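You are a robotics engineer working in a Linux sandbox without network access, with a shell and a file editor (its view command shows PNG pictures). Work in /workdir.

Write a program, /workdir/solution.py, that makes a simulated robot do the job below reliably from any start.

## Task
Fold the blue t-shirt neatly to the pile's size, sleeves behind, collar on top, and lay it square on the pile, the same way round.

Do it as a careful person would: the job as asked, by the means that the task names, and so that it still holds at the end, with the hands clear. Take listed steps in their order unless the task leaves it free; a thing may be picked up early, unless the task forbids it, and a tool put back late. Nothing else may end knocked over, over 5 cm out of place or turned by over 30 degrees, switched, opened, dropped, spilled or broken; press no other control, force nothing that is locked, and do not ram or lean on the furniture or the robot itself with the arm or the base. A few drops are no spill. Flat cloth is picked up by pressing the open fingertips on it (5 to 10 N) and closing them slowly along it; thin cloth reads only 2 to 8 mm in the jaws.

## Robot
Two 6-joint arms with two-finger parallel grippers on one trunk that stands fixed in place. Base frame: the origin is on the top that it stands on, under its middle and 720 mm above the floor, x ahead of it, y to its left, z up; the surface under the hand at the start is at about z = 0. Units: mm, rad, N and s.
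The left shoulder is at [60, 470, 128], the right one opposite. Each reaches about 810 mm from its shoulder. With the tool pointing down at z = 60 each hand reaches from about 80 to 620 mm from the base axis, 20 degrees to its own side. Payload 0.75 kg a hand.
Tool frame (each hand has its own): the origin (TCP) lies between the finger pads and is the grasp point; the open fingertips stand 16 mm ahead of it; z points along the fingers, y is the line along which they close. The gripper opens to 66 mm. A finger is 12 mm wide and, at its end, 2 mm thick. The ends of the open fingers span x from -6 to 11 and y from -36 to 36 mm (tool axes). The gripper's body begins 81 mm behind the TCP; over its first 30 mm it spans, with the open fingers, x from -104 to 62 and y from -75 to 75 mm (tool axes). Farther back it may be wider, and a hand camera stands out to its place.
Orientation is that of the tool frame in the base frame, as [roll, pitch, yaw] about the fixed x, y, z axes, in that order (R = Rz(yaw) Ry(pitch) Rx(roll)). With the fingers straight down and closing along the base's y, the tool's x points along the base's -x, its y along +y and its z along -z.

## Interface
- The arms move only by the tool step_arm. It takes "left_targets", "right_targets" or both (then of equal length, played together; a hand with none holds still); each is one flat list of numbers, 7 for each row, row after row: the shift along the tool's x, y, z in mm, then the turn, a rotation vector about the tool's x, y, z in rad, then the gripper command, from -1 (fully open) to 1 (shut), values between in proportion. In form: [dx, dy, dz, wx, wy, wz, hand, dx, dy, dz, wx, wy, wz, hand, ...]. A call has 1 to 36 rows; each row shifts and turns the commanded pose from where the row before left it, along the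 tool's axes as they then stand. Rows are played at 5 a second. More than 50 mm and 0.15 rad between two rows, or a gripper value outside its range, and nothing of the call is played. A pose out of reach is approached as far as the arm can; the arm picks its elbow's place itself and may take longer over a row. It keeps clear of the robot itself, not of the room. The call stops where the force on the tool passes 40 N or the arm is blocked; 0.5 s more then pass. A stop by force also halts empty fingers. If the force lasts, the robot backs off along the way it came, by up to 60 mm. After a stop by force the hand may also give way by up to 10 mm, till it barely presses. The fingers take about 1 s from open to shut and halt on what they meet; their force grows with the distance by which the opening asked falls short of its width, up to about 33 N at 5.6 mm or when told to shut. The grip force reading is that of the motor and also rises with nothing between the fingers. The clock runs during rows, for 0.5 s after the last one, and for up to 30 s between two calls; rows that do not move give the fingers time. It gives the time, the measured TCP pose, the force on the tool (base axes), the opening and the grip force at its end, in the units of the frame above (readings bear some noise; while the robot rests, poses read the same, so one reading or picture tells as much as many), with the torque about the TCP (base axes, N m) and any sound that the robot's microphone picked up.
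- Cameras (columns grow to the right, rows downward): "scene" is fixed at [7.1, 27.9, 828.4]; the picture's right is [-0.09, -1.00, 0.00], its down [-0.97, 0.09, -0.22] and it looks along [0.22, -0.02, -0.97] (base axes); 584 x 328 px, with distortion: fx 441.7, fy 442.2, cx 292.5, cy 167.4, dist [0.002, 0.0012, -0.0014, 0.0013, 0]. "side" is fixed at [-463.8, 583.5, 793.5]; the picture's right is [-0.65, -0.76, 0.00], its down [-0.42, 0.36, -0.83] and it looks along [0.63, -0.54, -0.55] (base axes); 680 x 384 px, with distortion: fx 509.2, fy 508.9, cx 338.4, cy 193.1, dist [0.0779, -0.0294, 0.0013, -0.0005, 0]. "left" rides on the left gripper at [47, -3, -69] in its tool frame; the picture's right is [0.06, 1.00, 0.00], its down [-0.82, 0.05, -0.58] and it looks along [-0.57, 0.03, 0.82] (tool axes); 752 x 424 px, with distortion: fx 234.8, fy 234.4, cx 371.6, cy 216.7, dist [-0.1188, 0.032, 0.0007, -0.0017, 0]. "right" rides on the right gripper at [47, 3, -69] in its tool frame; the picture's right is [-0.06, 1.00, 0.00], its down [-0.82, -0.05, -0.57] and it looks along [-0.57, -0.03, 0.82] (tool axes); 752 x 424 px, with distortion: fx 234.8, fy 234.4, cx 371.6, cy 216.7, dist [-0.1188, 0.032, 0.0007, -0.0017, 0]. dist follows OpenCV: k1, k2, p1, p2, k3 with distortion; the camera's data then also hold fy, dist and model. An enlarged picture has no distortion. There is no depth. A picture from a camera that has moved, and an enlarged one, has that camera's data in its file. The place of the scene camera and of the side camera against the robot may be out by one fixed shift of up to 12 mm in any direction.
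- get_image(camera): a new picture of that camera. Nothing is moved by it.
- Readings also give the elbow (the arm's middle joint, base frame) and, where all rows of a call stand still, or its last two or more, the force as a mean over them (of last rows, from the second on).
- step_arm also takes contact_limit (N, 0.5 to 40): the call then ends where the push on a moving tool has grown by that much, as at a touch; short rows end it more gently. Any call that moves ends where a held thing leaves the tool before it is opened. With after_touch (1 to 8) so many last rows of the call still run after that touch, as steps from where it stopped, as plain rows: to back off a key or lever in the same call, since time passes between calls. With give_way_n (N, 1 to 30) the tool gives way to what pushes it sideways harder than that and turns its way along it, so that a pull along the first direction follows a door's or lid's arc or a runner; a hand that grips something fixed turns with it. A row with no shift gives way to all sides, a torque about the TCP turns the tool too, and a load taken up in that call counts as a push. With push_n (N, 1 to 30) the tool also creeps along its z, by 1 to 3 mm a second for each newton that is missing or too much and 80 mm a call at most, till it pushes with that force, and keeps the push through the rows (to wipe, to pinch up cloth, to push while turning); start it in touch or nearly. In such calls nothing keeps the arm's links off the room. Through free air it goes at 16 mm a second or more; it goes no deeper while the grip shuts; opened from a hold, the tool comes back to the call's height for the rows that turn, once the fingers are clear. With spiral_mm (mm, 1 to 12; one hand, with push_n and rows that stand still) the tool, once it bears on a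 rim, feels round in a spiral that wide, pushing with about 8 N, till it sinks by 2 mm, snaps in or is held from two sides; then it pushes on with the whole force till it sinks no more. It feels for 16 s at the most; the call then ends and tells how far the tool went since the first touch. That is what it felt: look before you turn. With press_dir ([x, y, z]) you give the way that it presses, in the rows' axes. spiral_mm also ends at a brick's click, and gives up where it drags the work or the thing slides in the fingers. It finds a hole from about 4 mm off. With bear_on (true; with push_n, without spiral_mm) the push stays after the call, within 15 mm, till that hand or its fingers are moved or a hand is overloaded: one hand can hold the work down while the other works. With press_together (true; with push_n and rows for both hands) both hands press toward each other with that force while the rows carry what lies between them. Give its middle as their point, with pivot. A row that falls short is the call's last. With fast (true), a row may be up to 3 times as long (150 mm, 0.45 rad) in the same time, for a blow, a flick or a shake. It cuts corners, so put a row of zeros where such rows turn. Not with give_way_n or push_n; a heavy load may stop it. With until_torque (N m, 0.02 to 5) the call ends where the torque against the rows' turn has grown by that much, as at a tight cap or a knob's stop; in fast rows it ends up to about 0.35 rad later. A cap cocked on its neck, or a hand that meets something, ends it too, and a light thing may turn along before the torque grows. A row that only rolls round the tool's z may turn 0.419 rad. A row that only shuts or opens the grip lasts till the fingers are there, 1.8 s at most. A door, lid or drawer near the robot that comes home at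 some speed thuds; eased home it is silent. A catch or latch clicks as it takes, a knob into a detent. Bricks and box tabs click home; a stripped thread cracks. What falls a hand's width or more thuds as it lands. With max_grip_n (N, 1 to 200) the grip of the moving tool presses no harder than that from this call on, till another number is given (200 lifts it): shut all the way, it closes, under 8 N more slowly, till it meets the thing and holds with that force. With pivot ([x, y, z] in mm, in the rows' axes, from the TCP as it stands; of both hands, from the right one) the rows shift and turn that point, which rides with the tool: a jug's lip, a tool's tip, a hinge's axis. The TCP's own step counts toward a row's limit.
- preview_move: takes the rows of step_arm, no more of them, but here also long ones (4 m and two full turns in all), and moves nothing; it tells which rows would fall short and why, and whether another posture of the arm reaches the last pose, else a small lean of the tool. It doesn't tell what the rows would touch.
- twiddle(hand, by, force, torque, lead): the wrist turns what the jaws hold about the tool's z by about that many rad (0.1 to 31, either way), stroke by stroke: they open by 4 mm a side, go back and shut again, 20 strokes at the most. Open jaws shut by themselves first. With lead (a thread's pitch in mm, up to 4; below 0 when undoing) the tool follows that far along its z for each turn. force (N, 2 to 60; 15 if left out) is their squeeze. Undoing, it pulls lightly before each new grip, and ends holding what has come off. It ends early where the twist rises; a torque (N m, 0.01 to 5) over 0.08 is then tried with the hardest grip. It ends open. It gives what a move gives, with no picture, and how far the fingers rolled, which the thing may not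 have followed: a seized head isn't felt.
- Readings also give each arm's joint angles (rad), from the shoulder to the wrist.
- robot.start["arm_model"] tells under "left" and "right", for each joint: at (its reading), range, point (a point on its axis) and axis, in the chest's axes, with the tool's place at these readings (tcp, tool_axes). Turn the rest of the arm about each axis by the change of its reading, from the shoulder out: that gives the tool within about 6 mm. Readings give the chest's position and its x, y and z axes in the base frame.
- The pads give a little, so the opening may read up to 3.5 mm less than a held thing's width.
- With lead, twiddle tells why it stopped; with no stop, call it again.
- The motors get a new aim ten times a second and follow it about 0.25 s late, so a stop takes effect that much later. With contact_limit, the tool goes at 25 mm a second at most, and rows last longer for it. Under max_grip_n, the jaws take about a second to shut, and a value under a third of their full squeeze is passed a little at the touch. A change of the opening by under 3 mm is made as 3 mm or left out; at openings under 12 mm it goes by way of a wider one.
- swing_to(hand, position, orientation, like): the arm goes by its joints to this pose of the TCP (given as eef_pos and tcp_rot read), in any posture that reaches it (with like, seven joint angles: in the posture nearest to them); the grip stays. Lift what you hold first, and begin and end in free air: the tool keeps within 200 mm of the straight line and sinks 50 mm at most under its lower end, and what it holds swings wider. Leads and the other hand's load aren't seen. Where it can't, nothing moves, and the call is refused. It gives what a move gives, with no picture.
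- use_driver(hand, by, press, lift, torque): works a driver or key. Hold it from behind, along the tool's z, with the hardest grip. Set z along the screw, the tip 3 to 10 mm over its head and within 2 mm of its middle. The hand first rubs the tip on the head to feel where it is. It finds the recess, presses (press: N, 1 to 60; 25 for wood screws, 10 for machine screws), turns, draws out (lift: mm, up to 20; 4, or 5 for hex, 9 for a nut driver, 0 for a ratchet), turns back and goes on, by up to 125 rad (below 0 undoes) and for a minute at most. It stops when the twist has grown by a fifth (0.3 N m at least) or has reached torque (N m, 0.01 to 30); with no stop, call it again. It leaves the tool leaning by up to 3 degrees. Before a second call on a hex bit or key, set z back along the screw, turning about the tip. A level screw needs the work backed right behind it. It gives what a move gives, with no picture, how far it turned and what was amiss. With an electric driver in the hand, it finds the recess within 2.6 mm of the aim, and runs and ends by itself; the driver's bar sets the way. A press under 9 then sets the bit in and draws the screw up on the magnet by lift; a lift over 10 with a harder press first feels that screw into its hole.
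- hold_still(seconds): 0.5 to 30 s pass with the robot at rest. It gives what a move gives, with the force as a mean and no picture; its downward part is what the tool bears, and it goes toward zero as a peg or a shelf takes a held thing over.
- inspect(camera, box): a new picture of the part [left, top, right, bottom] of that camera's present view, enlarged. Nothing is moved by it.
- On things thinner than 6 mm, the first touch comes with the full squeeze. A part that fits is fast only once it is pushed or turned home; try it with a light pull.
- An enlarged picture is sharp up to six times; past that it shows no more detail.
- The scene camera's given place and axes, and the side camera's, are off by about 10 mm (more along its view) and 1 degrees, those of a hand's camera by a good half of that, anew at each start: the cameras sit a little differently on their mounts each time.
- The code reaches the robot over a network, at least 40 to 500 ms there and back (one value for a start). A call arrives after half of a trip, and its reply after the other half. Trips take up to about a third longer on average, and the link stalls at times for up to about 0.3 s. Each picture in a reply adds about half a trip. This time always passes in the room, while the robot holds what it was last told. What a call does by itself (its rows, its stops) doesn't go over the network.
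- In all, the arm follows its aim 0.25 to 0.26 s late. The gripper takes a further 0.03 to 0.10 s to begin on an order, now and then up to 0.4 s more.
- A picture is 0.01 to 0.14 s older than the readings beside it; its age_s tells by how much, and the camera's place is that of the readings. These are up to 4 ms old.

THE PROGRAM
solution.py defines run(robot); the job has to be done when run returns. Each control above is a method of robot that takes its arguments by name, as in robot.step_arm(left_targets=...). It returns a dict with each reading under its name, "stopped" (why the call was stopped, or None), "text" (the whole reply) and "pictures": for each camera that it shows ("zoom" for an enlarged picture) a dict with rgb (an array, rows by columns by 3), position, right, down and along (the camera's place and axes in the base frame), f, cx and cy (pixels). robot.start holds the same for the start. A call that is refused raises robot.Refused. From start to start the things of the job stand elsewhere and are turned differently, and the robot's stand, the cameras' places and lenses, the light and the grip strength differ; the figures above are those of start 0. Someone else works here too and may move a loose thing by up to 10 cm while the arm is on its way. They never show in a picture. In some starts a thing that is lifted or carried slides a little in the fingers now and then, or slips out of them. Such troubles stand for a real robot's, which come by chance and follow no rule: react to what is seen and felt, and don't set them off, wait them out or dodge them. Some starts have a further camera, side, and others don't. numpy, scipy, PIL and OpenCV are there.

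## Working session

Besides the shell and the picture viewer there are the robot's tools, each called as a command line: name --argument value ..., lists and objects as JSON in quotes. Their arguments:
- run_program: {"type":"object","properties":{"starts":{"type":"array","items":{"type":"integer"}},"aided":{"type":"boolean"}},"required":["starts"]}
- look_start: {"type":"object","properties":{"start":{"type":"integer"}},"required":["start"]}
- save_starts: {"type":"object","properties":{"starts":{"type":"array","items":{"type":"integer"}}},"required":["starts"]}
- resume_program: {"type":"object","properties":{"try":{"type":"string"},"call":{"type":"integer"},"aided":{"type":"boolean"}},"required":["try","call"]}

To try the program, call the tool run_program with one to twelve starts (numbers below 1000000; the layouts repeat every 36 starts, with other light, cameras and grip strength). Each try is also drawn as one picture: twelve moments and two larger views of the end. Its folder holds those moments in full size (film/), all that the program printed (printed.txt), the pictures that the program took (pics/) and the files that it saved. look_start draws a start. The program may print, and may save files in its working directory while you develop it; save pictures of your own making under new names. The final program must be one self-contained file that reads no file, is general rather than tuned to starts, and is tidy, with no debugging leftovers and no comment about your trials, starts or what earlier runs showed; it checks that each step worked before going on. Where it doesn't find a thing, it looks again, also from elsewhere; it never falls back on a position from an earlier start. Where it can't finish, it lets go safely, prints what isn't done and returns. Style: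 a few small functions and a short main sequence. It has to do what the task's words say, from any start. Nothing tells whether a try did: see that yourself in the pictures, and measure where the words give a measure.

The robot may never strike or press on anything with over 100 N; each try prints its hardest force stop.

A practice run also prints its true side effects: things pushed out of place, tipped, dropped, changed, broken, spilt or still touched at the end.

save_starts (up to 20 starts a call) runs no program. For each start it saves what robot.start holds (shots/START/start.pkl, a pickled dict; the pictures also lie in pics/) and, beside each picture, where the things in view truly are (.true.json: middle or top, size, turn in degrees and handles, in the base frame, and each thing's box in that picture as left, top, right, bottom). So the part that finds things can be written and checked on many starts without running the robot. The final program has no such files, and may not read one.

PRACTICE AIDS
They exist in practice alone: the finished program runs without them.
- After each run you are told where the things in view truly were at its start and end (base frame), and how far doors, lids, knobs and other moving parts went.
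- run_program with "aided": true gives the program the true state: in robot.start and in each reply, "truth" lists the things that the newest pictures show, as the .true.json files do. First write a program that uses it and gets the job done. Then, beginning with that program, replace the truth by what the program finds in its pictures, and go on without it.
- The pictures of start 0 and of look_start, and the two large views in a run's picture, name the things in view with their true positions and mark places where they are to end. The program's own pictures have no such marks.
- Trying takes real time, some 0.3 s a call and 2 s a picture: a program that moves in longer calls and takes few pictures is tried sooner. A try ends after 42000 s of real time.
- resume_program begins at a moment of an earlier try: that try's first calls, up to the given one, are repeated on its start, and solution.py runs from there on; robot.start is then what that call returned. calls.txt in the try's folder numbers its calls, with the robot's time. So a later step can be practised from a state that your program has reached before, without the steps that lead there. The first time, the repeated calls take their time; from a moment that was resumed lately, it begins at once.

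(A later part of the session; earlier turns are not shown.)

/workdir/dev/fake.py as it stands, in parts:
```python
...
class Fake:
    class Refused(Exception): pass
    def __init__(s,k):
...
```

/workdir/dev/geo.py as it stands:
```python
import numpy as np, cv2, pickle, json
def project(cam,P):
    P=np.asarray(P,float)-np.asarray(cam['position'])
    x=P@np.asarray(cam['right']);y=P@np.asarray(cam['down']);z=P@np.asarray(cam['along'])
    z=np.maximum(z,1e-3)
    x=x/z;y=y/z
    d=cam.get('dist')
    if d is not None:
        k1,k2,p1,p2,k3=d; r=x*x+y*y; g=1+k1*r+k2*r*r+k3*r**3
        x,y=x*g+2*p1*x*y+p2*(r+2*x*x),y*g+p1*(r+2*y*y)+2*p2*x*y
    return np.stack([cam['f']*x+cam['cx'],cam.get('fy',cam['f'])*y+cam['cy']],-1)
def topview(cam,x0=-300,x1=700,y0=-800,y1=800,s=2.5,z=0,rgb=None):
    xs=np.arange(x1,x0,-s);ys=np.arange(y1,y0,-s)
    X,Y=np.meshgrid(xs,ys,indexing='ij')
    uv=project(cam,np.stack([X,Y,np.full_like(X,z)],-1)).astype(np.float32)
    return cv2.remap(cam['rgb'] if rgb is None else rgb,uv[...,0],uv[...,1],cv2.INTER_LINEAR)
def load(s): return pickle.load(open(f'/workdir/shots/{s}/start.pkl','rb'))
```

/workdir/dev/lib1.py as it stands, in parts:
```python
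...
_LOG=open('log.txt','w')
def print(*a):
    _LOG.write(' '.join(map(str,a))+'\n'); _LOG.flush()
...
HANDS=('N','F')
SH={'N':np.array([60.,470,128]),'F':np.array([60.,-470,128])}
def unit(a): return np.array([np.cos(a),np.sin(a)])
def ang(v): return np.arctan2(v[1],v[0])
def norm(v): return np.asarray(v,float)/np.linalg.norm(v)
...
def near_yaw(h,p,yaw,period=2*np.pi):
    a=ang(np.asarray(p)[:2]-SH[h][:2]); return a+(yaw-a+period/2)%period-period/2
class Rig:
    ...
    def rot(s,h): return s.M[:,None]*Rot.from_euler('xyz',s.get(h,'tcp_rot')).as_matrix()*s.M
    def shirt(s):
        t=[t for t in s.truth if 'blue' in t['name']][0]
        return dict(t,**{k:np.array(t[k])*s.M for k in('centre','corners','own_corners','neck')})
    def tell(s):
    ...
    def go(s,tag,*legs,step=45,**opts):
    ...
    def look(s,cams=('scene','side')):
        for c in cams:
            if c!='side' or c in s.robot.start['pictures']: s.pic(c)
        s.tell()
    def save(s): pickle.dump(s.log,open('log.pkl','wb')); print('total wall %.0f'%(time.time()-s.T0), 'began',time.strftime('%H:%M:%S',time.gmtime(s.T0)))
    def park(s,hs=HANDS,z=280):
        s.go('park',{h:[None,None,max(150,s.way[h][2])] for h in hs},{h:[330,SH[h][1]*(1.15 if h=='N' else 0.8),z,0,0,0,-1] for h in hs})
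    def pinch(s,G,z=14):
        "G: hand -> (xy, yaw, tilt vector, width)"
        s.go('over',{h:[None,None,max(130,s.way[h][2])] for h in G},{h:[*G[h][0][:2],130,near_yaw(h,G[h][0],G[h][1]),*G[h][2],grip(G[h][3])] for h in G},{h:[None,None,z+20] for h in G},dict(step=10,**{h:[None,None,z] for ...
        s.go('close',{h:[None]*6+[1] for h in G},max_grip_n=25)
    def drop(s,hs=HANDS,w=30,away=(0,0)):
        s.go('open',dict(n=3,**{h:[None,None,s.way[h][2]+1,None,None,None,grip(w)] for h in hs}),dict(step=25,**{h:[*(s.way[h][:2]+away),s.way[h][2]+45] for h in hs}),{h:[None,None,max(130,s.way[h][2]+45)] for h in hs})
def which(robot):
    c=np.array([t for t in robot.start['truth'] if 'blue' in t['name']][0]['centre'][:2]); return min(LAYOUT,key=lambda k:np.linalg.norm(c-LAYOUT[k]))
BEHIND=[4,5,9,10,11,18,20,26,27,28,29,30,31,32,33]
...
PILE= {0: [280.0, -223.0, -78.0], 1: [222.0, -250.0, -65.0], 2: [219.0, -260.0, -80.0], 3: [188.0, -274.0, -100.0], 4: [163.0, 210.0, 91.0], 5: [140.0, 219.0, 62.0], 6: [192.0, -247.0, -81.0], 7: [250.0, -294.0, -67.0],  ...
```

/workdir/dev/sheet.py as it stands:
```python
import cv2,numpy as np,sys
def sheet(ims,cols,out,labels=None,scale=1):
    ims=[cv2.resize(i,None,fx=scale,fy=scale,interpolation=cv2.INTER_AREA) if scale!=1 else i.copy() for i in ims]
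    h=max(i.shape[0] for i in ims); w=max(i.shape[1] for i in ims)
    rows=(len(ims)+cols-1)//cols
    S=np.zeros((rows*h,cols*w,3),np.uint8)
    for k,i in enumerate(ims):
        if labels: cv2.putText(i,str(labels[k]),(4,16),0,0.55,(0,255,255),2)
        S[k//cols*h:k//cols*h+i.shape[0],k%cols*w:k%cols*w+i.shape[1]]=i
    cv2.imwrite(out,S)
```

View /workdir/view/a.png

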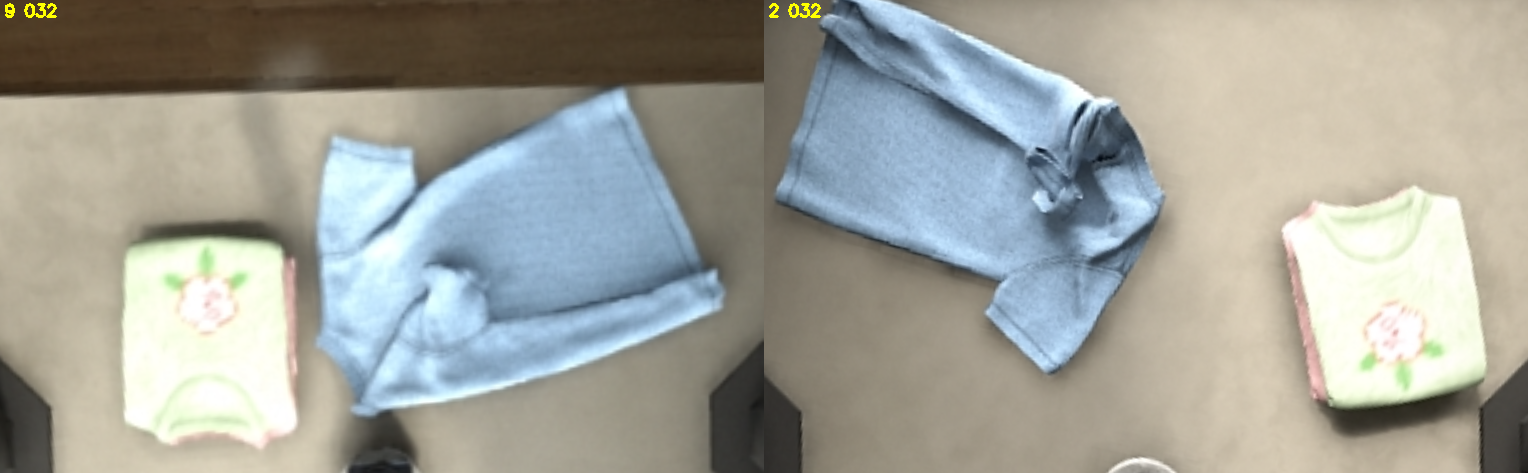

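```bash
cd /workdir/dev
cat > e7.py <<'E'
def cuffs(b):
    t=b.shirt(); A,B=t['own_corners'][2:,:2]
    ex=norm(B-A); ey=np.array([-ex[1],ex[0]])*b.m
    b.go('pre',{h:[200,SH[h][1]*0.55,260,0,0,0] for h in HANDS})
    b.pinch({'F':(A+ex*8-ey*14,ang(ex),ex*0.3,50),'N':(B+ex*6-ey*10,ang(-ex),-ex*0.3,44)})
    Y=140; X=385
    def hold(x,half,z,lean): return {h:[x,Y+s*half,z,-s*np.pi/2,0,-s*lean] for h,s in (('N',1),('F',-1))}
    b.go('lift',dict(step=30,**{h:[None,None,100] for h in HANDS}),hold(300,160,280,0.5),hold(X-40,210,400,0.7),dict(step=25,**hold(X-10,228,360,0.6)),dict(step=15,**hold(X,228,320,0.6)))
    b.go('lay',hold(X-90,228,260,0.6),{'F':[150,Y-228,130,None,0,0.4],'N':[190,Y+228,160,None,0,-0.4]},{'N':[190,350,70]})
    b.drop(['N']); b.park(['N']); b.look(('scene',))
class Sheet:
    def __init__(s,O,ev,eu): s.O,s.ev,s.eu=np.array(O,float),np.array(ev),np.array(eu)
    def at(s,u,v): return s.O+s.eu*u+s.ev*v
    def held(s,P,q,beta,alpha,shift=0,z0=12):
        n=unit(beta); D=np.dot(n,P)-q; p=np.array(P)+n*(D*(np.cos(alpha)-1)+shift)
        return [*s.at(*p),z0+D*np.sin(alpha)]
    def refit(s,b):
        t=b.shirt(); C=t['own_corners'][:,:2]; W=np.array([min(C[:2],key=lambda c:c@s.eu),min(C[2:],key=lambda c:c@s.eu),t['neck'][:2]])
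        Q=np.array([s.at(*p) for p in((-157,422),(-247,100),(0,10))]); a,c=Q-Q.mean(0),W-W.mean(0)
        th=np.arctan2((a[:,0]*c[:,1]-a[:,1]*c[:,0]).sum(),(a*c).sum()); R=np.array([unit(th),unit(th+np.pi/2)]).T
        print('    refit turn %.1f'%np.degrees(th),'shift uv',(W.mean(0)-Q.mean(0))@np.array([s.eu,s.ev]).T,'resid',((c-a@R.T)@np.array([s.eu,s.ev]).T).round().tolist())
        return Sheet(W.mean(0)+R@(s.O-Q.mean(0)),R@s.ev,R@s.eu)
def side(b,beta):
    t=b.shirt(); H=t['own_corners'][:2,:2]; H=H[np.argsort(H[:,1])]; u=norm(H[1]-H[0]); v=np.array([u[1],-u[0]])
    b.pinch({'N':(H[0]+u*8-v*15,ang(-v),-v*0.3,44)})
    far=b.m>0
    if far: ev=unit(np.radians(80)); S=Sheet((345,-35),ev,(ev[1],-ev[0]))
    else: ev=unit(np.radians(76)); S=Sheet((165,-30),ev,(-ev[1],ev[0]))
    P={'F':(232,108),'N':(146,407)}; yaw={'F':near_yaw('F',(300,0),ang(S.eu)),'N':ang(ev)-np.pi}
    def hold(q,beta,alpha,shift,lean,dz=0):
        g={h:S.held(P[h],q,beta,np.radians(alpha),shift)+[yaw[h],*(-S.eu*lean)] for h in HANDS}
        for h in g: g[h][2]+=dz
        return g
    q0=unit(beta)@(-247,100); q1=unit(beta)@(92,20)
    mid={'F':[250,-40,300,(yaw['F']+np.pi/2)/2,0,0.2],'N':[330,210,400,-2.2,0,-0.3]}
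    b.go('lift',dict(step=30,N=[None,None,100],F=[None,None,200]),mid,hold(q0-20,beta,90,-50,0),dict(n=3,F=[]))
    b.look(('side',))
    b.go('lay',hold(q0+35,beta,90,-15,0.1),hold(q1,beta,70,0,0.3),hold(92,0,50 if far else 75,0,0.4),step=35)
    b.look(('scene',)); S=S.refit(b)
    b.go('fold',hold(92,0,90,0,0,-5),hold(92,0,135,0,-0.3,-5),dict(step=20,**hold(92,0,180,8,-0.5,16)),step=30)
    b.drop(); b.park(); b.look(('scene',))
    return S.refit(b)
def second(b,S):
    S=Sheet(S.O,S.ev,-S.eu); t=b.shirt(); C=t['own_corners'][:,:2]; uv=lambda c:np.array([S.eu,S.ev])@(c-S.O)
    P={'F':uv(max(C[2:],key=lambda c:c@S.eu))+(-16,14),'N':uv(max(C[:2],key=lambda c:c@S.eu))+(-6,-18)}
    yaw={'F':ang(S.ev*0.87-S.eu*0.5),'N':ang(-S.ev)}
    b.pinch({h:(S.at(*P[h]),yaw[h],unit(yaw[h])*0.2,40) for h in HANDS})
    def hold(alpha,shift,lean,dz=0):
        g={h:S.held(P[h],92,0,np.radians(alpha),shift)+[None,*(-S.eu*lean)] for h in HANDS}
        for h in g: g[h][2]+=dz
        return g
    b.go('fold',hold(45,-4,0.3),hold(90,0,0,-5),hold(135,0,-0.3,-2),dict(step=20,**hold(180,8,-0.5,22)),step=30)
    b.drop(); b.park(); b.look(('scene',))
def pair(c,along,half,z,lean=0.55):
    "hands on either side of c, across the direction along; N on the side given by along turned left"
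    w=np.array([-along[1],along[0]])
    return {h:[*(c+w*s*half),z,near_yaw(h,c,ang(-w*s)),*(-w*s*lean)] for h,s in(('N',1),('F',-1))}
def ending(b,S,k,mode):
    x,y,a=PILE[k]; pc=np.array([x,y*b.m]); e=unit(np.radians(a+90))*(1,b.m); sg=np.sign(e[0]); half=70; Z=42
    if mode>0:
        vh=40 if mode==1 else 54; p=(0,412); yaw=near_yaw('N',S.at(*p),ang(S.ev)-np.pi/2)
        b.pinch({'N':(S.at(*p),yaw,(0,0),40)}); D=(412-vh-10)/2; f=412-D
        b.go('hem',*[{'N':[*S.at(0,f+D*np.cos(t)),14+0.9*D*np.sin(t)+dz,None,*(S.ev*l)]} for t,dz,l in((0.8,0,-0.2),(1.57,0,0),(2.3,10,0.3),(np.pi,30,0.5))],step=30)
        b.drop(['N']); b.park(['N']); b.look(('scene',))
    v0,w=[(22,44),(35,66),(212,56)][mode]; c=S.at(0,v0); d0=S.ev*sg; d1=e*sg
    G=pair(c,d0,half,0); b.pinch({h:(G[h][:2],G[h][3],G[h][4:6],w) for h in HANDS})
    L=[400,200,205][mode]; turn=(ang(d1)-ang(d0)+np.pi)%(2*np.pi)-np.pi; dirn=lambda f:unit(ang(d0)+turn*f)
    hemward=S.ev*(1 if mode<2 else -1)
    at=lambda s,z:pair(pc+e*s,d1,half,Z+z)
    start=[at(85,L+25),at(-114-25,L+35),at(114+25,L+35)][mode]; cs=(np.array(start['F'][:2])+start['N'][:2])/2
    c1=c+hemward*L*0.3
    b.go('lift',dict(step=30,**pair(c+hemward*20,d0,half,100)),pair(c1,d0,half,L+Z+40),*[pair(c1+(cs-c1)*f,dirn(f),half,L+Z+40) for f in(0.25,0.5,0.75,1)],dict(n=3,**start),step=35)
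    b.look(('side',))
    if mode==0: b.go('lay',at(20,L-25),at(-114,225),at(-60,175),at(50,85),dict(step=20,**at(114-v0,32)),step=30)
    if mode==1: b.go('lay',at(-114+30,L-20),at(40,85),dict(step=20,**at(114-v0,34)),step=30)
    if mode==2: b.go('lay',at(114-30,L-20),at(-50,85),dict(step=20,**at(-114+20,34)),step=30)
    b.drop(w=45); b.park(); b.look()
def run(robot):
    k=which(robot); b=Rig(robot,-1 if k in BEHIND else 1)
    i=[0,2,3,8,12,14,4,9,20,26,29,31].index(k); beta=np.radians([32,40][(i//3)%2]); mode=i%3
    print('beta',np.degrees(beta),'mode',mode)
    cuffs(b); S=side(b,beta); second(b,S); ending(b,S,k,mode); b.save()
E
sed -i 's/print(.    refit turn/th=th*(not hasattr(b.robot,"fake")); print('"'"'    refit turn/' e7.py
python3 - <<'E'
s=open('/workdir/dev/e7.py').read()
s=s.replace('''th=th*(not hasattr(b.robot,"fake")); print''','''if hasattr(b.robot,"fake"): return s
        print''')
open('/workdir/dev/e7.py','w').write(s)
s=open('/workdir/dev/fake.py').read()
s=s.replace("    class Refused","    fake=True\n    class Refused")
open('/workdir/dev/fake.py','w').write(s)
E
cat lib1.py e7.py > ../solution.py; for k in 0 2 3 8 12 14 4 9 20 26 29 31; do python3 fake.py $k; echo $k $(grep -c UNRE /tmp/log.txt) $(grep -m2 UNRE /tmp/log.txt) $(tail -4 /tmp/log.txt | head -1);  done
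```

```text
0 0 N cmd [330. 540. 280.] off [-0. 0. -0.] rot [-0. -0. -0.] tilt 0 F [0.7, 0.2, -0.1] w 66.0 gf 0
2 0 N cmd [330. 540. 280.] off [-0. -0. 0.] rot [ 0. 0. -0.] tilt 0 F [0.6, 0.3, -0.4] w 66.0 gf 0
3 0 N cmd [330. 540. 280.] off [0. 0. 0.] rot [ 0. -0. -0.] tilt 0 F [0.6, 0.3, 0.6] w 66.0 gf 0
8 0 N cmd [330. 540. 280.] off [-0. 0. 0.] rot [ 0. -0. 0.] tilt 0 F [0.4, 1.6, 0.6] w 66.0 gf 0
12 0 N cmd [330. 540. 280.] off [-0. -0. 0.] rot [ 0. -0. -0.] tilt 0 F [-0.6, 0.3, 0.0] w 66.0 gf 0
14 0 N cmd [330. 540. 280.] off [-0. -0. 0.] rot [-0. -0. 0.] tilt 0 F [0.9, 0.6, -0.4] w 66.0 gf 0
4 4 UNREACHABLE N [515. -6.9 528. -1.8 0. 0. 1. ] UNREACHABLE N [515. -6.9 528. -1.8 0. 0. 1. ] N cmd [330. 540. 280.] off [-0. 0. 0.] rot [ 0. -0. 0.] tilt 0 F [0.5, -0.2, -0.3] w 66.0 gf 0
9 4 UNREACHABLE N [515. -6.9 528. -1.8 0. 0. 1. ] UNREACHABLE N [515. -6.9 528. -1.8 0. 0. 1. ] N cmd [330. 540. 280.] off [-0. 0. 0.] rot [ 0. -0. 0.] tilt 0 F [-0.8, -0.2, 0.1] w 66.0 gf 0
20 4 UNREACHABLE N [515. -6.9 528. -1.8 0. 0. 1. ] UNREACHABLE N [515. -6.9 528. -1.8 0. 0. 1. ] N cmd [330. 540. 280.] off [ 0. 0. -0.] rot [0. 0. 0.] tilt 0 F [0.9, 0.0, 0.6] w 66.0 gf 0
26 4 UNREACHABLE N [455.9 -59.6 530.4 -1.8 0. 0. 1. ] UNREACHABLE N [455.9 -59.6 530.4 -1.8 0. 0. 1. ] N cmd [330. 540. 280.] off [-0. 0. -0.] rot [-0. -0. -0.] tilt 0 F [-0.9, 0.3, 0.4] w 66.0 gf 0
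29 11 UNREACHABLE N [455.9 -59.6 530.4 -1.8 0. 0. 1. ] UNREACHABLE N [455.9 -59.6 530.4 -1.8 0. 0. 1. ] N cmd [330. 540. 280.] off [ 0. 0. -0.] rot [-0. -0. 0.] tilt 0 F [-0.3, -0.4, 0.3] w 66.0 gf 0
31 4 UNREACHABLE N [455.9 -59.6 530.4 -1.8 0. 0. 1. ] UNREACHABLE N [455.9 -59.6 530.4 -1.8 0. 0. 1. ] N cmd [330. 540. 280.] off [-0. 0. -0.] rot [-0. 0. 0.] tilt 0 F [-0.1, 0.2, 0.5] w 66.0 gf 0solution.py:51: RuntimeWarning: invalid value encountered in arccos
  print('    %s cmd %s off %s rot %s tilt %.0f F %s w %.1f gf %.0f'%(h,s.cmd[h][0].round(),s.pos(h)-s.cmd[h][0],np.degrees(e),np.degrees(np.arccos(-s.rot(h)[2,2])),s.get(h,'force'),s.width(h),s.get(h,'grip_force')))
solution.py:51: RuntimeWarning: invalid value encountered in arccos
  print('    %s cmd %s off %s rot %s tilt %.0f F %s w %.1f gf %.0f'%(h,s.cmd[h][0].round(),s.pos(h)-s.cmd[h][0],np.degrees(e),np.degrees(np.arccos(-s.rot(h)[2,2])),s.get(h,'force'),s.width(h),s.get(h,'grip_force')))
solution.py:51: RuntimeWarning: invalid value encountered in arccos
  print('    %s cmd %s off %s rot %s tilt %.0f F %s w %.1f gf %.0f'%(h,s.cmd[h][0].round(),s.pos(h)-s.cmd[h][0],np.degrees(e),np.degrees(np.arccos(-s.rot(h)[2,2])),s.get(h,'force'),s.width(h),s.get(h,'grip_force')))
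```

```bash
cd /workdir/dev; cat > /tmp/t.py <<'E'
import os; os.chdir('/tmp'); exec(open('/workdir/dev/lib1.py').read().replace('def print','def print_'))
for k,(x,y,a) in PILE.items():
    m=-1 if k in BEHIND else 1; pc=np.array([x,y*m]); e=unit(np.radians(a+90))*(1,m); w=np.array([-e[1],e[0]])*np.sign(e[0])
    out=[]
    for s in(95,-95):
        N=pc+e*s+w*70; F=pc+e*s-w*70
        d=N-SH['N'][:2]; t=np.clip(-SH['N'][:2]@d/(d@d),0,1)
        out.append('N %s r %.0f pole %.0f  F r %.0f'%(N.round(),np.linalg.norm(d),np.linalg.norm(SH['N'][:2]+t*d),np.linalg.norm(F-SH['F'][:2])))
    print(k,'B' if m<0 else 'A','collar:',out[0],'| bottom:',out[1])
E
python3 /tmp/t.py
```

```text
0 A collar: N [ 358. -135.] r 674 pole 262  F r 383 | bottom: N [ 173. -174.] r 654 pole 140  F r 213
1 A collar: N [ 279. -146.] r 654 pole 214  F r 340 | bottom: N [ 106. -227.] r 698 pole 91  F r 157
2 A collar: N [ 300. -175.] r 688 pole 220  F r 308 | bottom: N [ 113. -208.] r 680 pole 97  F r 147
3 A collar: N [ 294. -222.] r 730 pole 207  F r 237 | bottom: N [ 107. -189.] r 660 pole 93  F r 145
4 B collar: N [  69. -138.] r 608 pole 67  F r 192 | bottom: N [ 259. -142.] r 643 pole 203  F r 272
5 B collar: N [  23. -202.] r 673 pole 34  F r 147 | bottom: N [ 191. -113.] r 597 pole 162  F r 306
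6 A collar: N [ 275. -163.] r 668 pole 208  F r 291 | bottom: N [  87. -193.] r 663 pole 79  F r 147
7 A collar: N [ 310. -192.] r 708 pole 222  F r 339 | bottom: N [ 135. -267.] r 741 pole 107  F r 150
8 A collar: N [ 271. -152.] r 657 pole 208  F r 343 | bottom: N [ 107. -247.] r 718 pole 90  F r 155
9 B collar: N [  74. -117.] r 587 pole 71  F r 214 | bottom: N [ 264. -113.] r 618 pole 212  F r 299
10 B collar: N [ 130. -206.] r 679 pole 108  F r 150 | bottom: N [ 320. -189.] r 708 pole 228  F r 306
11 B collar: N [  74. -128.] r 598 pole 71  F r 223 | bottom: N [ 243. -214.] r 708 pole 180  F r 178
12 A collar: N [ 258. -179.] r 678 pole 195  F r 218 | bottom: N [  82. -108.] r 578 pole 78  F r 235
13 A collar: N [243. -72.] r 571 pole 207  F r 382 | bottom: N [  83. -175.] r 645 pole 77  F r 204
14 A collar: N [ 236. -126.] r 621 pole 191  F r 307 | bottom: N [  56. -188.] r 658 pole 57  F r 156
15 A collar: N [ 282. -184.] r 690 pole 208  F r 264 | bottom: N [  92. -180.] r 651 pole 83  F r 153
16 A collar: N [ 334. -198.] r 722 pole 234  F r 268 | bottom: N [ 154. -136.] r 613 pole 131  F r 207
17 A collar: N [ 260. -141.] r 643 pole 203  F r 350 | bottom: N [ 102. -247.] r 718 pole 87  F r 161
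18 B collar: N [162. -97.] r 576 pole 142  F r 252 | bottom: N [ 330. -186.] r 709 pole 234  F r 260
19 A collar: N [ 304. -218.] r 730 pole 214  F r 221 | bottom: N [ 135. -132.] r 606 pole 118  F r 214
20 B collar: N [ 153. -195.] r 672 pole 125  F r 151 | bottom: N [ 338. -238.] r 761 pole 228  F r 265
21 A collar: N [ 360. -220.] r 752 pole 242  F r 270 | bottom: N [ 187. -139.] r 623 pole 155  F r 215
22 A collar: N [ 256. -134.] r 635 pole 202  F r 302 | bottom: N [  71. -177.] r 647 pole 68  F r 162
23 A collar: N [ 183. -169.] r 651 pole 148  F r 187 | bottom: N [  -0. -117.] r 590 pole 12  F r 240
24 A collar: N [ 241. -168.] r 664 pole 186  F r 239 | bottom: N [  52. -162.] r 632 pole 54  F r 169
25 A collar: N [ 215. -133.] r 622 pole 175  F r 321 | bottom: N [  57. -239.] r 709 pole 58  F r 137
26 B collar: N [ 132. -123.] r 597 pole 116  F r 226 | bottom: N [ 321. -100.] r 627 pole 250  F r 361
27 B collar: N [ 183. -139.] r 622 pole 152  F r 215 | bottom: N [ 368. -182.] r 721 pole 255  F r 316
28 B collar: N [ 157. -238.] r 714 pole 123  F r 189 | bottom: N [ 330. -157.] r 683 pole 241  F r 378
29 B collar: N [ 185. -183.] r 665 pole 147  F r 173 | bottom: N [ 358. -261.] r 789 pole 233  F r 255
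30 B collar: N [ 104. -233.] r 704 pole 89  F r 155 | bottom: N [ 273. -147.] r 652 pole 210  F r 340
31 B collar: N [  64. -150.] r 620 pole 63  F r 181 | bottom: N [ 254. -163.] r 662 pole 195  F r 249
32 B collar: N [  48. -126.] r 596 pole 51  F r 206 | bottom: N [236. -96.] r 593 pole 197  F r 308
34 A collar: N [272. -76.] r 586 pole 226  F r 357 | bottom: N [  88. -122.] r 593 pole 82  F r 221
35 A collar: N [ 275. -136.] r 643 pole 214  F r 356 | bottom: N [ 111. -231.] r 703 pole 94  F r 169
```

```bash
cd /workdir/dev; python3 - <<'E'
s=open('e7.py').read()
s=s.replace("hold(q0-20,beta,90,-50,0)","hold(q0-(20 if far else 10),beta,90,-50 if far else -22,0)").replace("hold(q0+35,beta,90,-15,0.1)","hold(q0+35,beta,90,-15 if far else 5,0.1)")
s=s.replace("def pair(c,along,half,z,lean=0.55):","def pair(c,along,half,z,f=0):").replace("*(-w*s*lean)]","*(-w*s*(0.55+f*(0.25 if s>0 else -0.4)))]")
s=s.replace("pair(pc+e*s,d1,half,Z+z)","pair(pc+e*s,d1,half,Z+z,1)").replace("dirn(f),half,L+Z+40)","dirn(f),half,L+Z+40,f)")
s=s.replace("[0,2,3,8,12,14,4,9,20,26,29,31]","[0,2,3,8,12,14,4,9,20,26,10,31]")
open('e7.py','w').write(s)
s=open('lib1.py').read()
s=s.replace("np.arccos(-s.rot(h)[2,2])","np.arccos(np.clip(-s.rot(h)[2,2],-1,1))").replace("out*1.6","out*1.9")
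open('lib1.py','w').write(s)
E
cat lib1.py e7.py > ../solution.py; for k in 0 2 3 8 12 14 4 9 20 26 10 31; do python3 fake.py $k; echo $k $(grep -c UNRE /tmp/log.txt) $(grep -m2 UNRE /tmp/log.txt) $(grep clock /tmp/log.txt | tail -1);  done
```

```text
0 0 park wall 0 clock 83.9
2 0 park wall 0 clock 94.4
3 0 park wall 0 clock 98.2
8 0 park wall 0 clock 84.1
12 0 park wall 0 clock 95.8
14 0 park wall 0 clock 97.7
4 0 park wall 0 clock 94.0
9 0 park wall 0 clock 101.0
20 0 park wall 0 clock 100.8
26 0 park wall 0 clock 91.0
10 0 park wall 0 clock 101.0
31 0 park wall 0 clock 103.0
```

run_program --starts '[0,2,3,8,12,14,4,9,20,26,10,31]' --aided true

```text
start 0: the program ran to its end; ended at 98 s after 33 calls; force stops 1, the hardest at 48 N; side effects: none; picture: runs/009_start0/film.png
truly, at the start (base frame, mm): blue t-shirt middle [229.0, 65.0, 25.0], its own corners (two of the hem, then the upper outer ends) [[196.0, 89.0, 2.0], [222.0, 31.0, 39.0], [220.0, -44.0, 18.0], [208.0, 180.0, 1.0]], the middle of its top edge [329.0, -20.0, 5.0], 23% lying open; folded t-shirt middle [280.0, -223.0, 31.0], turned -78.0 degrees; folded t-shirt middle [290.0, -211.0, 10.0], turned -81.0 degrees
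truly, at the end (base frame, mm): blue t-shirt middle [290.0, -171.0, 63.0], its own corners (two of the hem, then the upper outer ends) [[328.0, -115.0, 47.0], [300.0, -111.0, 2.0], [408.0, -188.0, 54.0], [328.0, -88.0, 83.0]], the middle of its top edge [224.0, -244.0, 58.0], 20% lying open; folded t-shirt middle [280.0, -223.0, 31.0], turned -78.0 degrees; folded t-shirt middle [290.0, -211.0, 10.0], turned -81.0 degrees

start 2: the program ran to its end; ended at 129 s after 39 calls; force stops 1, the hardest at 55 N; side effects: none; picture: runs/009_start2/film.png
truly, at the start (base frame, mm): blue t-shirt middle [245.0, 20.0, 25.0], its own corners (two of the hem, then the upper outer ends) [[205.0, 24.0, 2.0], [257.0, -13.0, 39.0], [294.0, -79.0, 18.0], [169.0, 108.0, 1.0]], the middle of its top edge [375.0, -3.0, 5.0], 22% lying open; folded t-shirt middle [219.0, -260.0, 31.0], turned -80.0 degrees; folded t-shirt middle [230.0, -248.0, 10.0], turned -83.0 degrees
truly, at the end (base frame, mm): blue t-shirt middle [190.0, -213.0, 46.0], its own corners (two of the hem, then the upper outer ends) [[69.0, -137.0, 2.0], [200.0, -62.0, 10.0], [210.0, -213.0, 44.0], [229.0, -138.0, 33.0]], the middle of its top edge [282.0, -338.0, 43.0], 36% lying open; folded t-shirt middle [219.0, -260.0, 31.0], turned -80.0 degrees; folded t-shirt middle [230.0, -248.0, 10.0], turned -83.0 degrees

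start 3: the program ran to its end; ended at 128 s after 41 calls; force stops 1, the hardest at 58 N; side effects: none; picture: runs/009_start3/film.png
truly, at the start (base frame, mm): blue t-shirt middle [216.0, 14.0, 25.0], its own corners (two of the hem, then the upper outer ends) [[185.0, 40.0, 2.0], [207.0, -20.0, 39.0], [200.0, -94.0, 18.0], [203.0, 130.0, 1.0]], the middle of its top edge [310.0, -77.0, 5.0], 22% lying open; folded t-shirt middle [188.0, -274.0, 31.0], turned -100.0 degrees; folded t-shirt middle [198.0, -277.0, 10.0], turned -103.0 degrees
truly, at the end (base frame, mm): blue t-shirt middle [227.0, -220.0, 61.0], its own corners (two of the hem, then the upper outer ends) [[240.0, -170.0, 4.0], [309.0, -222.0, 35.0], [233.0, -338.0, 54.0], [291.0, -194.0, 39.0]], the middle of its top edge [295.0, -277.0, 71.0], 21% lying open; folded t-shirt middle [188.0, -274.0, 31.0], turned -100.0 degrees; folded t-shirt middle [198.0, -277.0, 10.0], turned -103.0 degrees

start 8: the program ran to its end; ended at 97 s after 33 calls; force stops 1, the hardest at 57 N; side effects: none; picture: runs/009_start8/film.png
truly, at the start (base frame, mm): blue t-shirt middle [259.0, 81.0, 25.0], its own corners (two of the hem, then the upper outer ends) [[220.0, 91.0, 2.0], [266.0, 47.0, 39.0], [295.0, -22.0, 18.0], [194.0, 179.0, 1.0]], the middle of its top edge [385.0, 43.0, 5.0], 23% lying open; folded t-shirt middle [224.0, -260.0, 31.0], turned -60.0 degrees; folded t-shirt middle [229.0, -255.0, 10.0], turned -62.0 degrees
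truly, at the end (base frame, mm): blue t-shirt middle [209.0, -218.0, 66.0], its own corners (two of the hem, then the upper outer ends) [[205.0, -157.0, 73.0], [266.0, -146.0, 43.0], [276.0, -215.0, 43.0], [220.0, -158.0, 84.0]], the middle of its top edge [177.0, -292.0, 50.0], 17% lying open; folded t-shirt middle [224.0, -260.0, 31.0], turned -60.0 degrees; folded t-shirt middle [229.0, -255.0, 10.0], turned -62.0 degrees

start 12: the program ran to its end; ended at 116 s after 39 calls; force stops 1, the hardest at 71 N; side effects: none; picture: runs/009_start12/film.png
truly, at the start (base frame, mm): blue t-shirt middle [253.0, 76.0, 25.0], its own corners (two of the hem, then the upper outer ends) [[213.0, 73.0, 2.0], [270.0, 45.0, 39.0], [318.0, -13.0, 18.0], [164.0, 151.0, 1.0]], the middle of its top edge [385.0, 76.0, 5.0], 23% lying open; folded t-shirt middle [144.0, -208.0, 31.0], turned -112.0 degrees; folded t-shirt middle [153.0, -204.0, 10.0], turned -115.0 degrees
truly, at the end (base frame, mm): blue t-shirt middle [147.0, -157.0, 47.0], its own corners (two of the hem, then the upper outer ends) [[51.0, -28.0, 2.0], [213.0, -20.0, 2.0], [158.0, -132.0, 48.0], [243.0, -125.0, 44.0]], the middle of its top edge [194.0, -283.0, 43.0], 35% lying open; folded t-shirt middle [144.0, -208.0, 31.0], turned -112.0 degrees; folded t-shirt middle [153.0, -204.0, 10.0], turned -115.0 degrees

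start 14: the program ran to its end; ended at 112 s after 40 calls; force stops 1, the hardest at 58 N; side effects: none; picture: runs/009_start14/film.png
truly, at the start (base frame, mm): blue t-shirt middle [200.0, 67.0, 25.0], its own corners (two of the hem, then the upper outer ends) [[171.0, 96.0, 2.0], [188.0, 34.0, 38.0], [176.0, -40.0, 18.0], [196.0, 184.0, 1.0]], the middle of its top edge [287.0, -31.0, 5.0], 22% lying open; folded t-shirt middle [169.0, -223.0, 31.0], turned -71.0 degrees; folded t-shirt middle [178.0, -213.0, 10.0], turned -73.0 degrees
truly, at the end (base frame, mm): blue t-shirt middle [199.0, -165.0, 58.0], its own corners (two of the hem, then the upper outer ends) [[106.0, -108.0, 2.0], [252.0, -100.0, 60.0], [234.0, -209.0, 43.0], [241.0, -60.0, 8.0]], the middle of its top edge [279.0, -158.0, 13.0], 24% lying open; folded t-shirt middle [169.0, -223.0, 31.0], turned -71.0 degrees; folded t-shirt middle [178.0, -213.0, 10.0], turned -73.0 degrees

start 4: the program ran to its end; ended at 95 s after 34 calls; force stops 1, the hardest at 46 N; side effects: none; picture: runs/009_start4/film.png
truly, at the start (base frame, mm): blue t-shirt middle [202.0, -61.0, 25.0], its own corners (two of the hem, then the upper outer ends) [[240.0, -75.0, 2.0], [199.0, -27.0, 39.0], [178.0, 46.0, 18.0], [255.0, -166.0, 1.0]], the middle of its top edge [82.0, -9.0, 5.0], 22% lying open; folded t-shirt middle [163.0, 210.0, 31.0], turned 91.0 degrees
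truly, at the end (base frame, mm): blue t-shirt middle [241.0, -135.0, 7.0], its own corners (two of the hem, then the upper outer ends) [[317.0, -265.0, 2.0], [256.0, -377.0, 16.0], [251.0, -63.0, 13.0], [373.0, 52.0, 5.0]], the middle of its top edge [119.0, 28.0, 2.0], 65% lying open; folded t-shirt middle [163.0, 210.0, 31.0], turned 91.0 degrees; folded t-shirt middle [153.0, 206.0, 10.0], turned 88.0 degrees

start 9: the program ran to its end; ended at 103 s after 39 calls; force stops 0; side effects: none; picture: runs/009_start9/film.png
truly, at the start (base frame, mm): blue t-shirt middle [189.0, -71.0, 25.0], its own corners (two of the hem, then the upper outer ends) [[225.0, -91.0, 2.0], [192.0, -36.0, 39.0], [183.0, 38.0, 18.0], [225.0, -182.0, 1.0]], the middle of its top edge [79.0, -1.0, 5.0], 23% lying open; folded t-shirt middle [170.0, 185.0, 31.0], turned 89.0 degrees; folded t-shirt middle [160.0, 183.0, 10.0], turned 87.0 degrees
truly, at the end (base frame, mm): blue t-shirt middle [215.0, -134.0, 9.0], its own corners (two of the hem, then the upper outer ends) [[361.0, -284.0, 2.0], [231.0, -387.0, 14.0], [252.0, -65.0, 6.0], [207.0, -14.0, 17.0]], the middle of its top edge [94.0, 27.0, 2.0], 55% lying open; folded t-shirt middle [160.0, 183.0, 10.0], turned 87.0 degrees; folded t-shirt middle [170.0, 185.0, 31.0], turned 89.0 degrees

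start 20: the program ran to its end; ended at 99 s after 39 calls; force stops 0; side effects: stamped tee is still touched; picture: runs/009_start20/film.png
truly, at the start (base frame, mm): blue t-shirt middle [230.0, -15.0, 25.0], its own corners (two of the hem, then the upper outer ends) [[266.0, -33.0, 2.0], [231.0, 20.0, 39.0], [221.0, 94.0, 18.0], [269.0, -125.0, 1.0]], the middle of its top edge [117.0, 52.0, 5.0], 23% lying open; folded t-shirt middle [230.0, 285.0, 31.0], turned 103.0 degrees; folded t-shirt middle [220.0, 273.0, 10.0], turned 101.0 degrees
truly, at the end (base frame, mm): blue t-shirt middle [191.0, -158.0, 9.0], its own corners (two of the hem, then the upper outer ends) [[357.0, -300.0, 2.0], [231.0, -384.0, 5.0], [236.0, -96.0, 11.0], [297.0, 12.0, 8.0]], the middle of its top edge [47.0, -7.0, 14.0], 59% lying open; folded t-shirt middle [230.0, 285.0, 31.0], turned 103.0 degrees

start 26: the program ran to its end; ended at 92 s after 34 calls; force stops 1, the hardest at 51 N; side effects: none; picture: runs/009_start26/film.png
truly, at the start (base frame, mm): blue t-shirt middle [175.0, -92.0, 25.0], its own corners (two of the hem, then the upper outer ends) [[206.0, -119.0, 2.0], [185.0, -59.0, 39.0], [193.0, 16.0, 18.0], [186.0, -209.0, 1.0]], the middle of its top edge [82.0, 0.0, 5.0], 22% lying open; folded t-shirt middle [235.0, 181.0, 31.0], turned 83.0 degrees; folded t-shirt middle [225.0, 184.0, 10.0], turned 81.0 degrees
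truly, at the end (base frame, mm): blue t-shirt middle [237.0, -68.0, 15.0], its own corners (two of the hem, then the upper outer ends) [[315.0, -257.0, 2.0], [309.0, -230.0, 46.0], [269.0, 31.0, 9.0], [322.0, 53.0, 8.0]], the middle of its top edge [87.0, 27.0, 7.0], 36% lying open; folded t-shirt middle [225.0, 170.0, 31.0], turned 86.0 degrees; folded t-shirt middle [216.0, 172.0, 10.0], turned 82.0 degrees

start 10: the program ran to its end; ended at 82 s after 39 calls; force stops 0; side effects: none; picture: runs/009_start10/film.png
truly, at the start (base frame, mm): blue t-shirt middle [193.0, -71.0, 25.0], its own corners (two of the hem, then the upper outer ends) [[223.0, -99.0, 2.0], [204.0, -38.0, 39.0], [212.0, 36.0, 18.0], [203.0, -188.0, 1.0]], the middle of its top edge [102.0, 23.0, 5.0], 23% lying open; folded t-shirt middle [231.0, 267.0, 31.0], turned 85.0 degrees; folded t-shirt middle [221.0, 268.0, 10.0], turned 82.0 degrees
truly, at the end (base frame, mm): blue t-shirt middle [242.0, -72.0, 16.0], its own corners (two of the hem, then the upper outer ends) [[311.0, -277.0, 2.0], [305.0, -244.0, 33.0], [234.0, 55.0, 17.0], [347.0, 65.0, 1.0]], the middle of its top edge [92.0, 35.0, 3.0], 38% lying open; folded t-shirt middle [231.0, 267.0, 31.0], turned 85.0 degrees; folded t-shirt middle [221.0, 268.0, 10.0], turned 82.0 degrees

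start 31: the program ran to its end; ended at 95 s after 39 calls; force stops 0; side effects: none; picture: runs/009_start31/film.png
truly, at the start (base frame, mm): blue t-shirt middle [188.0, -22.0, 25.0], its own corners (two of the hem, then the upper outer ends) [[226.0, -35.0, 2.0], [184.0, 12.0, 38.0], [162.0, 84.0, 18.0], [242.0, -126.0, 1.0]], the middle of its top edge [66.0, 28.0, 5.0], 23% lying open; folded t-shirt middle [154.0, 226.0, 31.0], turned 94.0 degrees; folded t-shirt middle [142.0, 220.0, 10.0], turned 91.0 degrees
truly, at the end (base frame, mm): blue t-shirt middle [241.0, -86.0, 15.0], its own corners (two of the hem, then the upper outer ends) [[274.0, -256.0, 2.0], [200.0, -207.0, 2.0], [88.0, 5.0, 6.0], [349.0, 24.0, 1.0]], the middle of its top edge [109.0, 19.0, 4.0], 37% lying open; folded t-shirt middle [154.0, 226.0, 31.0], turned 94.0 degrees; folded t-shirt middle [142.0, 220.0, 10.0], turned 91.0 degrees
```

```bash
cd /workdir/dev; cat > tops.py <<'E'
import sys,glob,cv2,json,numpy as np
from sheet import sheet
from geo import *
BEHIND=[4,5,9,10,11,18,20,26,27,28,29,30,31,32,33]
def lp(f):
    c=json.load(open(f[:-4]+'.json')); c['rgb']=cv2.imread(f); return c
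if __name__=='__main__':
    run,starts,cam,idx=sys.argv[1:5]; cols=int(sys.argv[5]); x0,x1,y0,y1,s=map(float,sys.argv[6:11])
    ds=sorted(glob.glob(f'/workdir/runs/{run}_*'),key=lambda d:int(d.split('start')[-1].split('_')[0]))
    if starts!='all': ds=[d for k in starts.split(',') for d in ds if d.split('start')[-1].split('_')[0]==k]
    ims=[];lab=[]
    for d in ds:
        k=int(d.split('start')[-1].split('_')[0]); fs=[f for f in sorted(glob.glob(d+'/pics/*.png')) if any(c in f.split('/')[-1] for c in cam.split(','))]
        for f in [fs[int(i)] for i in idx.split(',') if -len(fs)<=int(i)<len(fs)]:
            ims.append(topview(lp(f),x0,x1,-y1,-y0,s)[:,::-1].copy() if k%36 in BEHIND else topview(lp(f),x0,x1,y0,y1,s)); lab.append(f'{k} '+f.split('/')[-1][:3])
    sheet(ims,cols,'/workdir/view/a.png',lab)
E
python3 tops.py 009 0,2,3,8,12,14,4,9,20,26,10,31 scene 3,4 6 20 600 -150 450 2.4; for s in 0 2 3 8 12 14 4 9 20 26 10 31; do echo $s; grep -E -B3 'TEXT' ../runs/009_start$s/log.txt | grep -vE '^    [NF] cmd|^--' | cut -c1-130; grep refit ../runs/009_start$s/log.txt; done
```

```text
0
fold wall 18 clock 62.8 stopped in row 3 (left hand): the force on the tool passed its limit at 48 N (the readings
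    TEXT stops so far: 1, the hardest at 48 N stopped in row 3 (left hand): the force on the tool passed its limit at 48 N (the re
open wall 26 clock 65.2 
    TEXT stops so far: 1, the hardest at 48 N
park wall 2 clock 68.8 
    TEXT stops so far: 1, the hardest at 48 N
over wall 10 clock 75.5 
    TEXT stops so far: 1, the hardest at 48 N
close wall 25 clock 77.8 
    TEXT stops so far: 1, the hardest at 48 N
lift wall 59 clock 85.4 
    TEXT stops so far: 1, the hardest at 48 N
lay wall 55 clock 90.5 
    TEXT stops so far: 1, the hardest at 48 N
open wall 34 clock 93.1 
    TEXT stops so far: 1, the hardest at 48 N
park wall 8 clock 97.2 
    TEXT stops so far: 1, the hardest at 48 N
2
fold wall 23 clock 68.5 stopped in row 4 (left hand): the force on the tool passed its limit at 55 N (the readings
    TEXT stops so far: 1, the hardest at 55 N stopped in row 4 (left hand): the force on the tool passed its limit at 55 N (the re
open wall 29 clock 71.3 
    TEXT stops so far: 1, the hardest at 55 N
park wall 3 clock 75.3 
    TEXT stops so far: 1, the hardest at 55 N
    TRUTH [[351.0, 287.0, 2.0], [434.0, 371.0, 11.0], [341.0, 74.0, 16.0], [211.0, -24.0, 3.0]] neck [402.  32.  37.] open 0.51 to
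over wall 5 clock 79.4 
    TEXT stops so far: 1, the hardest at 55 N
close wall 43 clock 85.3 
    TEXT stops so far: 1, the hardest at 55 N
hem wall 14 clock 90.1 
    TEXT stops so far: 1, the hardest at 55 N
open wall 19 clock 92.9 
    TEXT stops so far: 1, the hardest at 55 N
park wall 3 clock 96.9 
    TEXT stops so far: 1, the hardest at 55 N
over wall 11 clock 104.8 
    TEXT stops so far: 1, the hardest at 55 N
close wall 41 clock 108.0 
    TEXT stops so far: 1, the hardest at 55 N
lift wall 76 clock 115.7 
    TEXT stops so far: 1, the hardest at 55 N
lay wall 43 clock 120.0 
    TEXT stops so far: 1, the hardest at 55 N
open wall 21 clock 123.0 
    TEXT stops so far: 1, the hardest at 55 N
park wall 3 clock 127.6 
    TEXT stops so far: 1, the hardest at 55 N
3
lay wall 126 clock 42.8 stopped in row 22 (left hand): the arm was blocked (hand on something outside); the comman
    TEXT hardest press of base, trunk or arm so far: 74 N stops so far: 1 stopped in row 22 (left hand): the arm was blocked (hand
fold wall 80 clock 46.9 
    TEXT hardest press of base, trunk or arm so far: 74 N stops so far: 1
open wall 46 clock 50.4 
    TEXT hardest press of base, trunk or arm so far: 74 N stops so far: 1
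park wall 8 clock 54.1 
    TEXT hardest press of base, trunk or arm so far: 74 N stops so far: 1
over wall 9 clock 59.3 
    TEXT hardest press of base, trunk or arm so far: 74 N stops so far: 1
close wall 60 clock 65.0 
    TEXT hardest press of base, trunk or arm so far: 74 N stops so far: 1
fold wall 18 clock 66.5 stopped in row 4 (left hand): the force on the tool passed its limit at 58 N (the readings
    TEXT hardest press of base, trunk or arm so far: 74 N stops so far: 2, the hardest at 58 N stopped in row 4 (left hand): the f
open wall 23 clock 69.4 
    TEXT hardest press of base, trunk or arm so far: 74 N stops so far: 2, the hardest at 58 N
park wall 2 clock 73.1 
    TEXT hardest press of base, trunk or arm so far: 74 N stops so far: 2, the hardest at 58 N
    TRUTH [[345.0, 290.0, 2.0], [433.0, 376.0, 12.0], [351.0, 74.0, 12.0], [220.0, -10.0, 5.0]] neck [365.  45.  29.] open 0.48 to
over wall 5 clock 76.6 
    TEXT hardest press of base, trunk or arm so far: 74 N stops so far: 2, the hardest at 58 N
close wall 37 clock 82.3 
    TEXT hardest press of base, trunk or arm so far: 74 N stops so far: 2, the hardest at 58 N
hem wall 13 clock 86.7 
    TEXT hardest press of base, trunk or arm so far: 74 N stops so far: 2, the hardest at 58 N
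open wall 19 clock 89.9 
    TEXT hardest press of base, trunk or arm so far: 74 N stops so far: 2, the hardest at 58 N
park wall 2 clock 93.4 
    TEXT hardest press of base, trunk or arm so far: 74 N stops so far: 2, the hardest at 58 N
over wall 5 clock 101.7 
    TEXT hardest press of base, trunk or arm so far: 74 N stops so far: 2, the hardest at 58 N
over wall 8 clock 103.5 
    TEXT hardest press of base, trunk or arm so far: 74 N stops so far: 2, the hardest at 58 N
close wall 28 clock 106.2 
    TEXT hardest press of base, trunk or arm so far: 74 N stops so far: 2, the hardest at 58 N
lift wall 81 clock 114.1 
    TEXT hardest press of base, trunk or arm so far: 74 N stops so far: 2, the hardest at 58 N
lift wall 11 clock 115.6 
    TEXT hardest press of base, trunk or arm so far: 74 N stops so far: 2, the hardest at 58 N
lay wall 34 clock 119.3 
    TEXT hardest press of base, trunk or arm so far: 74 N stops so far: 2, the hardest at 58 N
open wall 39 clock 122.6 
    TEXT hardest press of base, trunk or arm so far: 74 N stops so far: 2, the hardest at 58 N
park wall 9 clock 127.2 
    TEXT hardest press of base, trunk or arm so far: 74 N stops so far: 2, the hardest at 58 N
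8
fold wall 19 clock 61.3 stopped in row 4 (left hand): the force on the tool passed its limit at 57 N (the readings
    TEXT stops so far: 1, the hardest at 57 N stopped in row 4 (left hand): the force on the tool passed its limit at 57 N (the re
open wall 27 clock 63.8 
    TEXT stops so far: 1, the hardest at 57 N
park wall 4 clock 67.5 
    TEXT stops so far: 1, the hardest at 57 N
over wall 23 clock 74.9 
    TEXT stops so far: 1, the hardest at 57 N
close wall 32 clock 77.2 
    TEXT stops so far: 1, the hardest at 57 N
lift wall 76 clock 84.6 
    TEXT stops so far: 1, the hardest at 57 N
lay wall 67 clock 89.9 
    TEXT stops so far: 1, the hardest at 57 N
open wall 38 clock 92.4 
    TEXT stops so far: 1, the hardest at 57 N
park wall 8 clock 96.7 
    TEXT stops so far: 1, the hardest at 57 N
12
fold wall 22 clock 63.0 stopped in row 3 (left hand): the force on the tool passed its limit at 71 N (the readings
    TEXT stops so far: 1, the hardest at 71 N stopped in row 3 (left hand): the force on the tool passed its limit at 71 N (the re
open wall 47 clock 66.8 
    TEXT stops so far: 1, the hardest at 71 N
park wall 2 clock 70.5 
    TEXT stops so far: 1, the hardest at 71 N
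    TRUTH [[367.0, 266.0, 2.0], [440.0, 374.0, 10.0], [290.0, 84.0, 19.0], [226.0, -34.0, 6.0]] neck [396.  23.  29.] open 0.48 to
over wall 5 clock 73.8 
    TEXT stops so far: 1, the hardest at 71 N
close wall 21 clock 76.0 
    TEXT stops so far: 1, the hardest at 71 N
hem wall 42 clock 80.5 
    TEXT stops so far: 1, the hardest at 71 N
open wall 21 clock 82.7 
    TEXT stops so far: 1, the hardest at 71 N
park wall 4 clock 86.4 
    TEXT stops so far: 1, the hardest at 71 N
over wall 10 clock 93.6 
    TEXT stops so far: 1, the hardest at 71 N
close wall 33 clock 96.5 
    TEXT stops so far: 1, the hardest at 71 N
lift wall 78 clock 104.2 
    TEXT stops so far: 1, the hardest at 71 N
lay wall 38 clock 107.7 
    TEXT stops so far: 1, the hardest at 71 N
open wall 33 clock 111.1 
    TEXT stops so far: 1, the hardest at 71 N
park wall 6 clock 115.4 
    TEXT stops so far: 1, the hardest at 71 N
14
fold wall 20 clock 59.7 stopped in row 4 (left hand): the force on the tool passed its limit at 58 N (the readings
    TEXT stops so far: 1, the hardest at 58 N stopped in row 4 (left hand): the force on the tool passed its limit at 58 N (the re
open wall 33 clock 62.9 
    TEXT stops so far: 1, the hardest at 58 N
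park wall 2 clock 66.5 
    TEXT stops so far: 1, the hardest at 58 N
    TRUTH [[340.0, 269.0, 2.0], [451.0, 374.0, 15.0], [330.0, 63.0, 19.0], [240.0, -56.0, 9.0]] neck [374.  37.  24.] open 0.48 to
over wall 5 clock 69.7 
    TEXT stops so far: 1, the hardest at 58 N
close wall 6 clock 71.7 
    TEXT stops so far: 1, the hardest at 58 N
hem wall 3 clock 75.8 
    TEXT stops so far: 1, the hardest at 58 N
open wall 7 clock 78.1 
    TEXT stops so far: 1, the hardest at 58 N
park wall 2 clock 81.5 
    TEXT stops so far: 1, the hardest at 58 N
over wall 5 clock 89.4 
    TEXT stops so far: 1, the hardest at 58 N
over wall 9 clock 91.0 
    TEXT stops so far: 1, the hardest at 58 N
close wall 29 clock 93.5 
    TEXT stops so far: 1, the hardest at 58 N
lift wall 70 clock 100.3 
    TEXT stops so far: 1, the hardest at 58 N
lay wall 42 clock 103.7 
    TEXT stops so far: 1, the hardest at 58 N
open wall 34 clock 106.9 
    TEXT stops so far: 1, the hardest at 58 N
park wall 3 clock 111.3 
    TEXT stops so far: 1, the hardest at 58 N
4
fold wall 20 clock 70.3 stopped in row 4 (right hand): the force on the tool passed its limit at 46 N (the reading
    TEXT stops so far: 1, the hardest at 46 N stopped in row 4 (right hand): the force on the tool passed its limit at 46 N (the r
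open wall 23 clock 72.7 
    TEXT stops so far: 1, the hardest at 46 N
park wall 3 clock 76.6 
    TEXT stops so far: 1, the hardest at 46 N
over wall 6 clock 83.8 
    TEXT stops so far: 1, the hardest at 46 N
close wall 6 clock 85.3 
    TEXT stops so far: 1, the hardest at 46 N
lift wall 3 clock 87.2 
    TEXT stops so far: 1, the hardest at 46 N
lift wall 1 clock 88.4 
    TEXT stops so far: 1, the hardest at 46 N
lay wall 1 clock 89.8 
    TEXT stops so far: 1, the hardest at 46 N
open wall 2 clock 92.6 
    TEXT stops so far: 1, the hardest at 46 N
park wall 1 clock 94.2 
    TEXT stops so far: 1, the hardest at 46 N
9
20
26
lay wall 7 clock 78.9 stopped in row 11 (left hand): the force on the tool passed its limit at 51 N (the reading
    TEXT stops so far: 1, the hardest at 51 N stopped in row 11 (left hand): the force on the tool passed its limit at 51 N (the r
open wall 16 clock 82.5 
    TEXT stops so far: 1, the hardest at 51 N
park wall 7 clock 90.3 
    TEXT stops so far: 1, the hardest at 51 N
10
31
```

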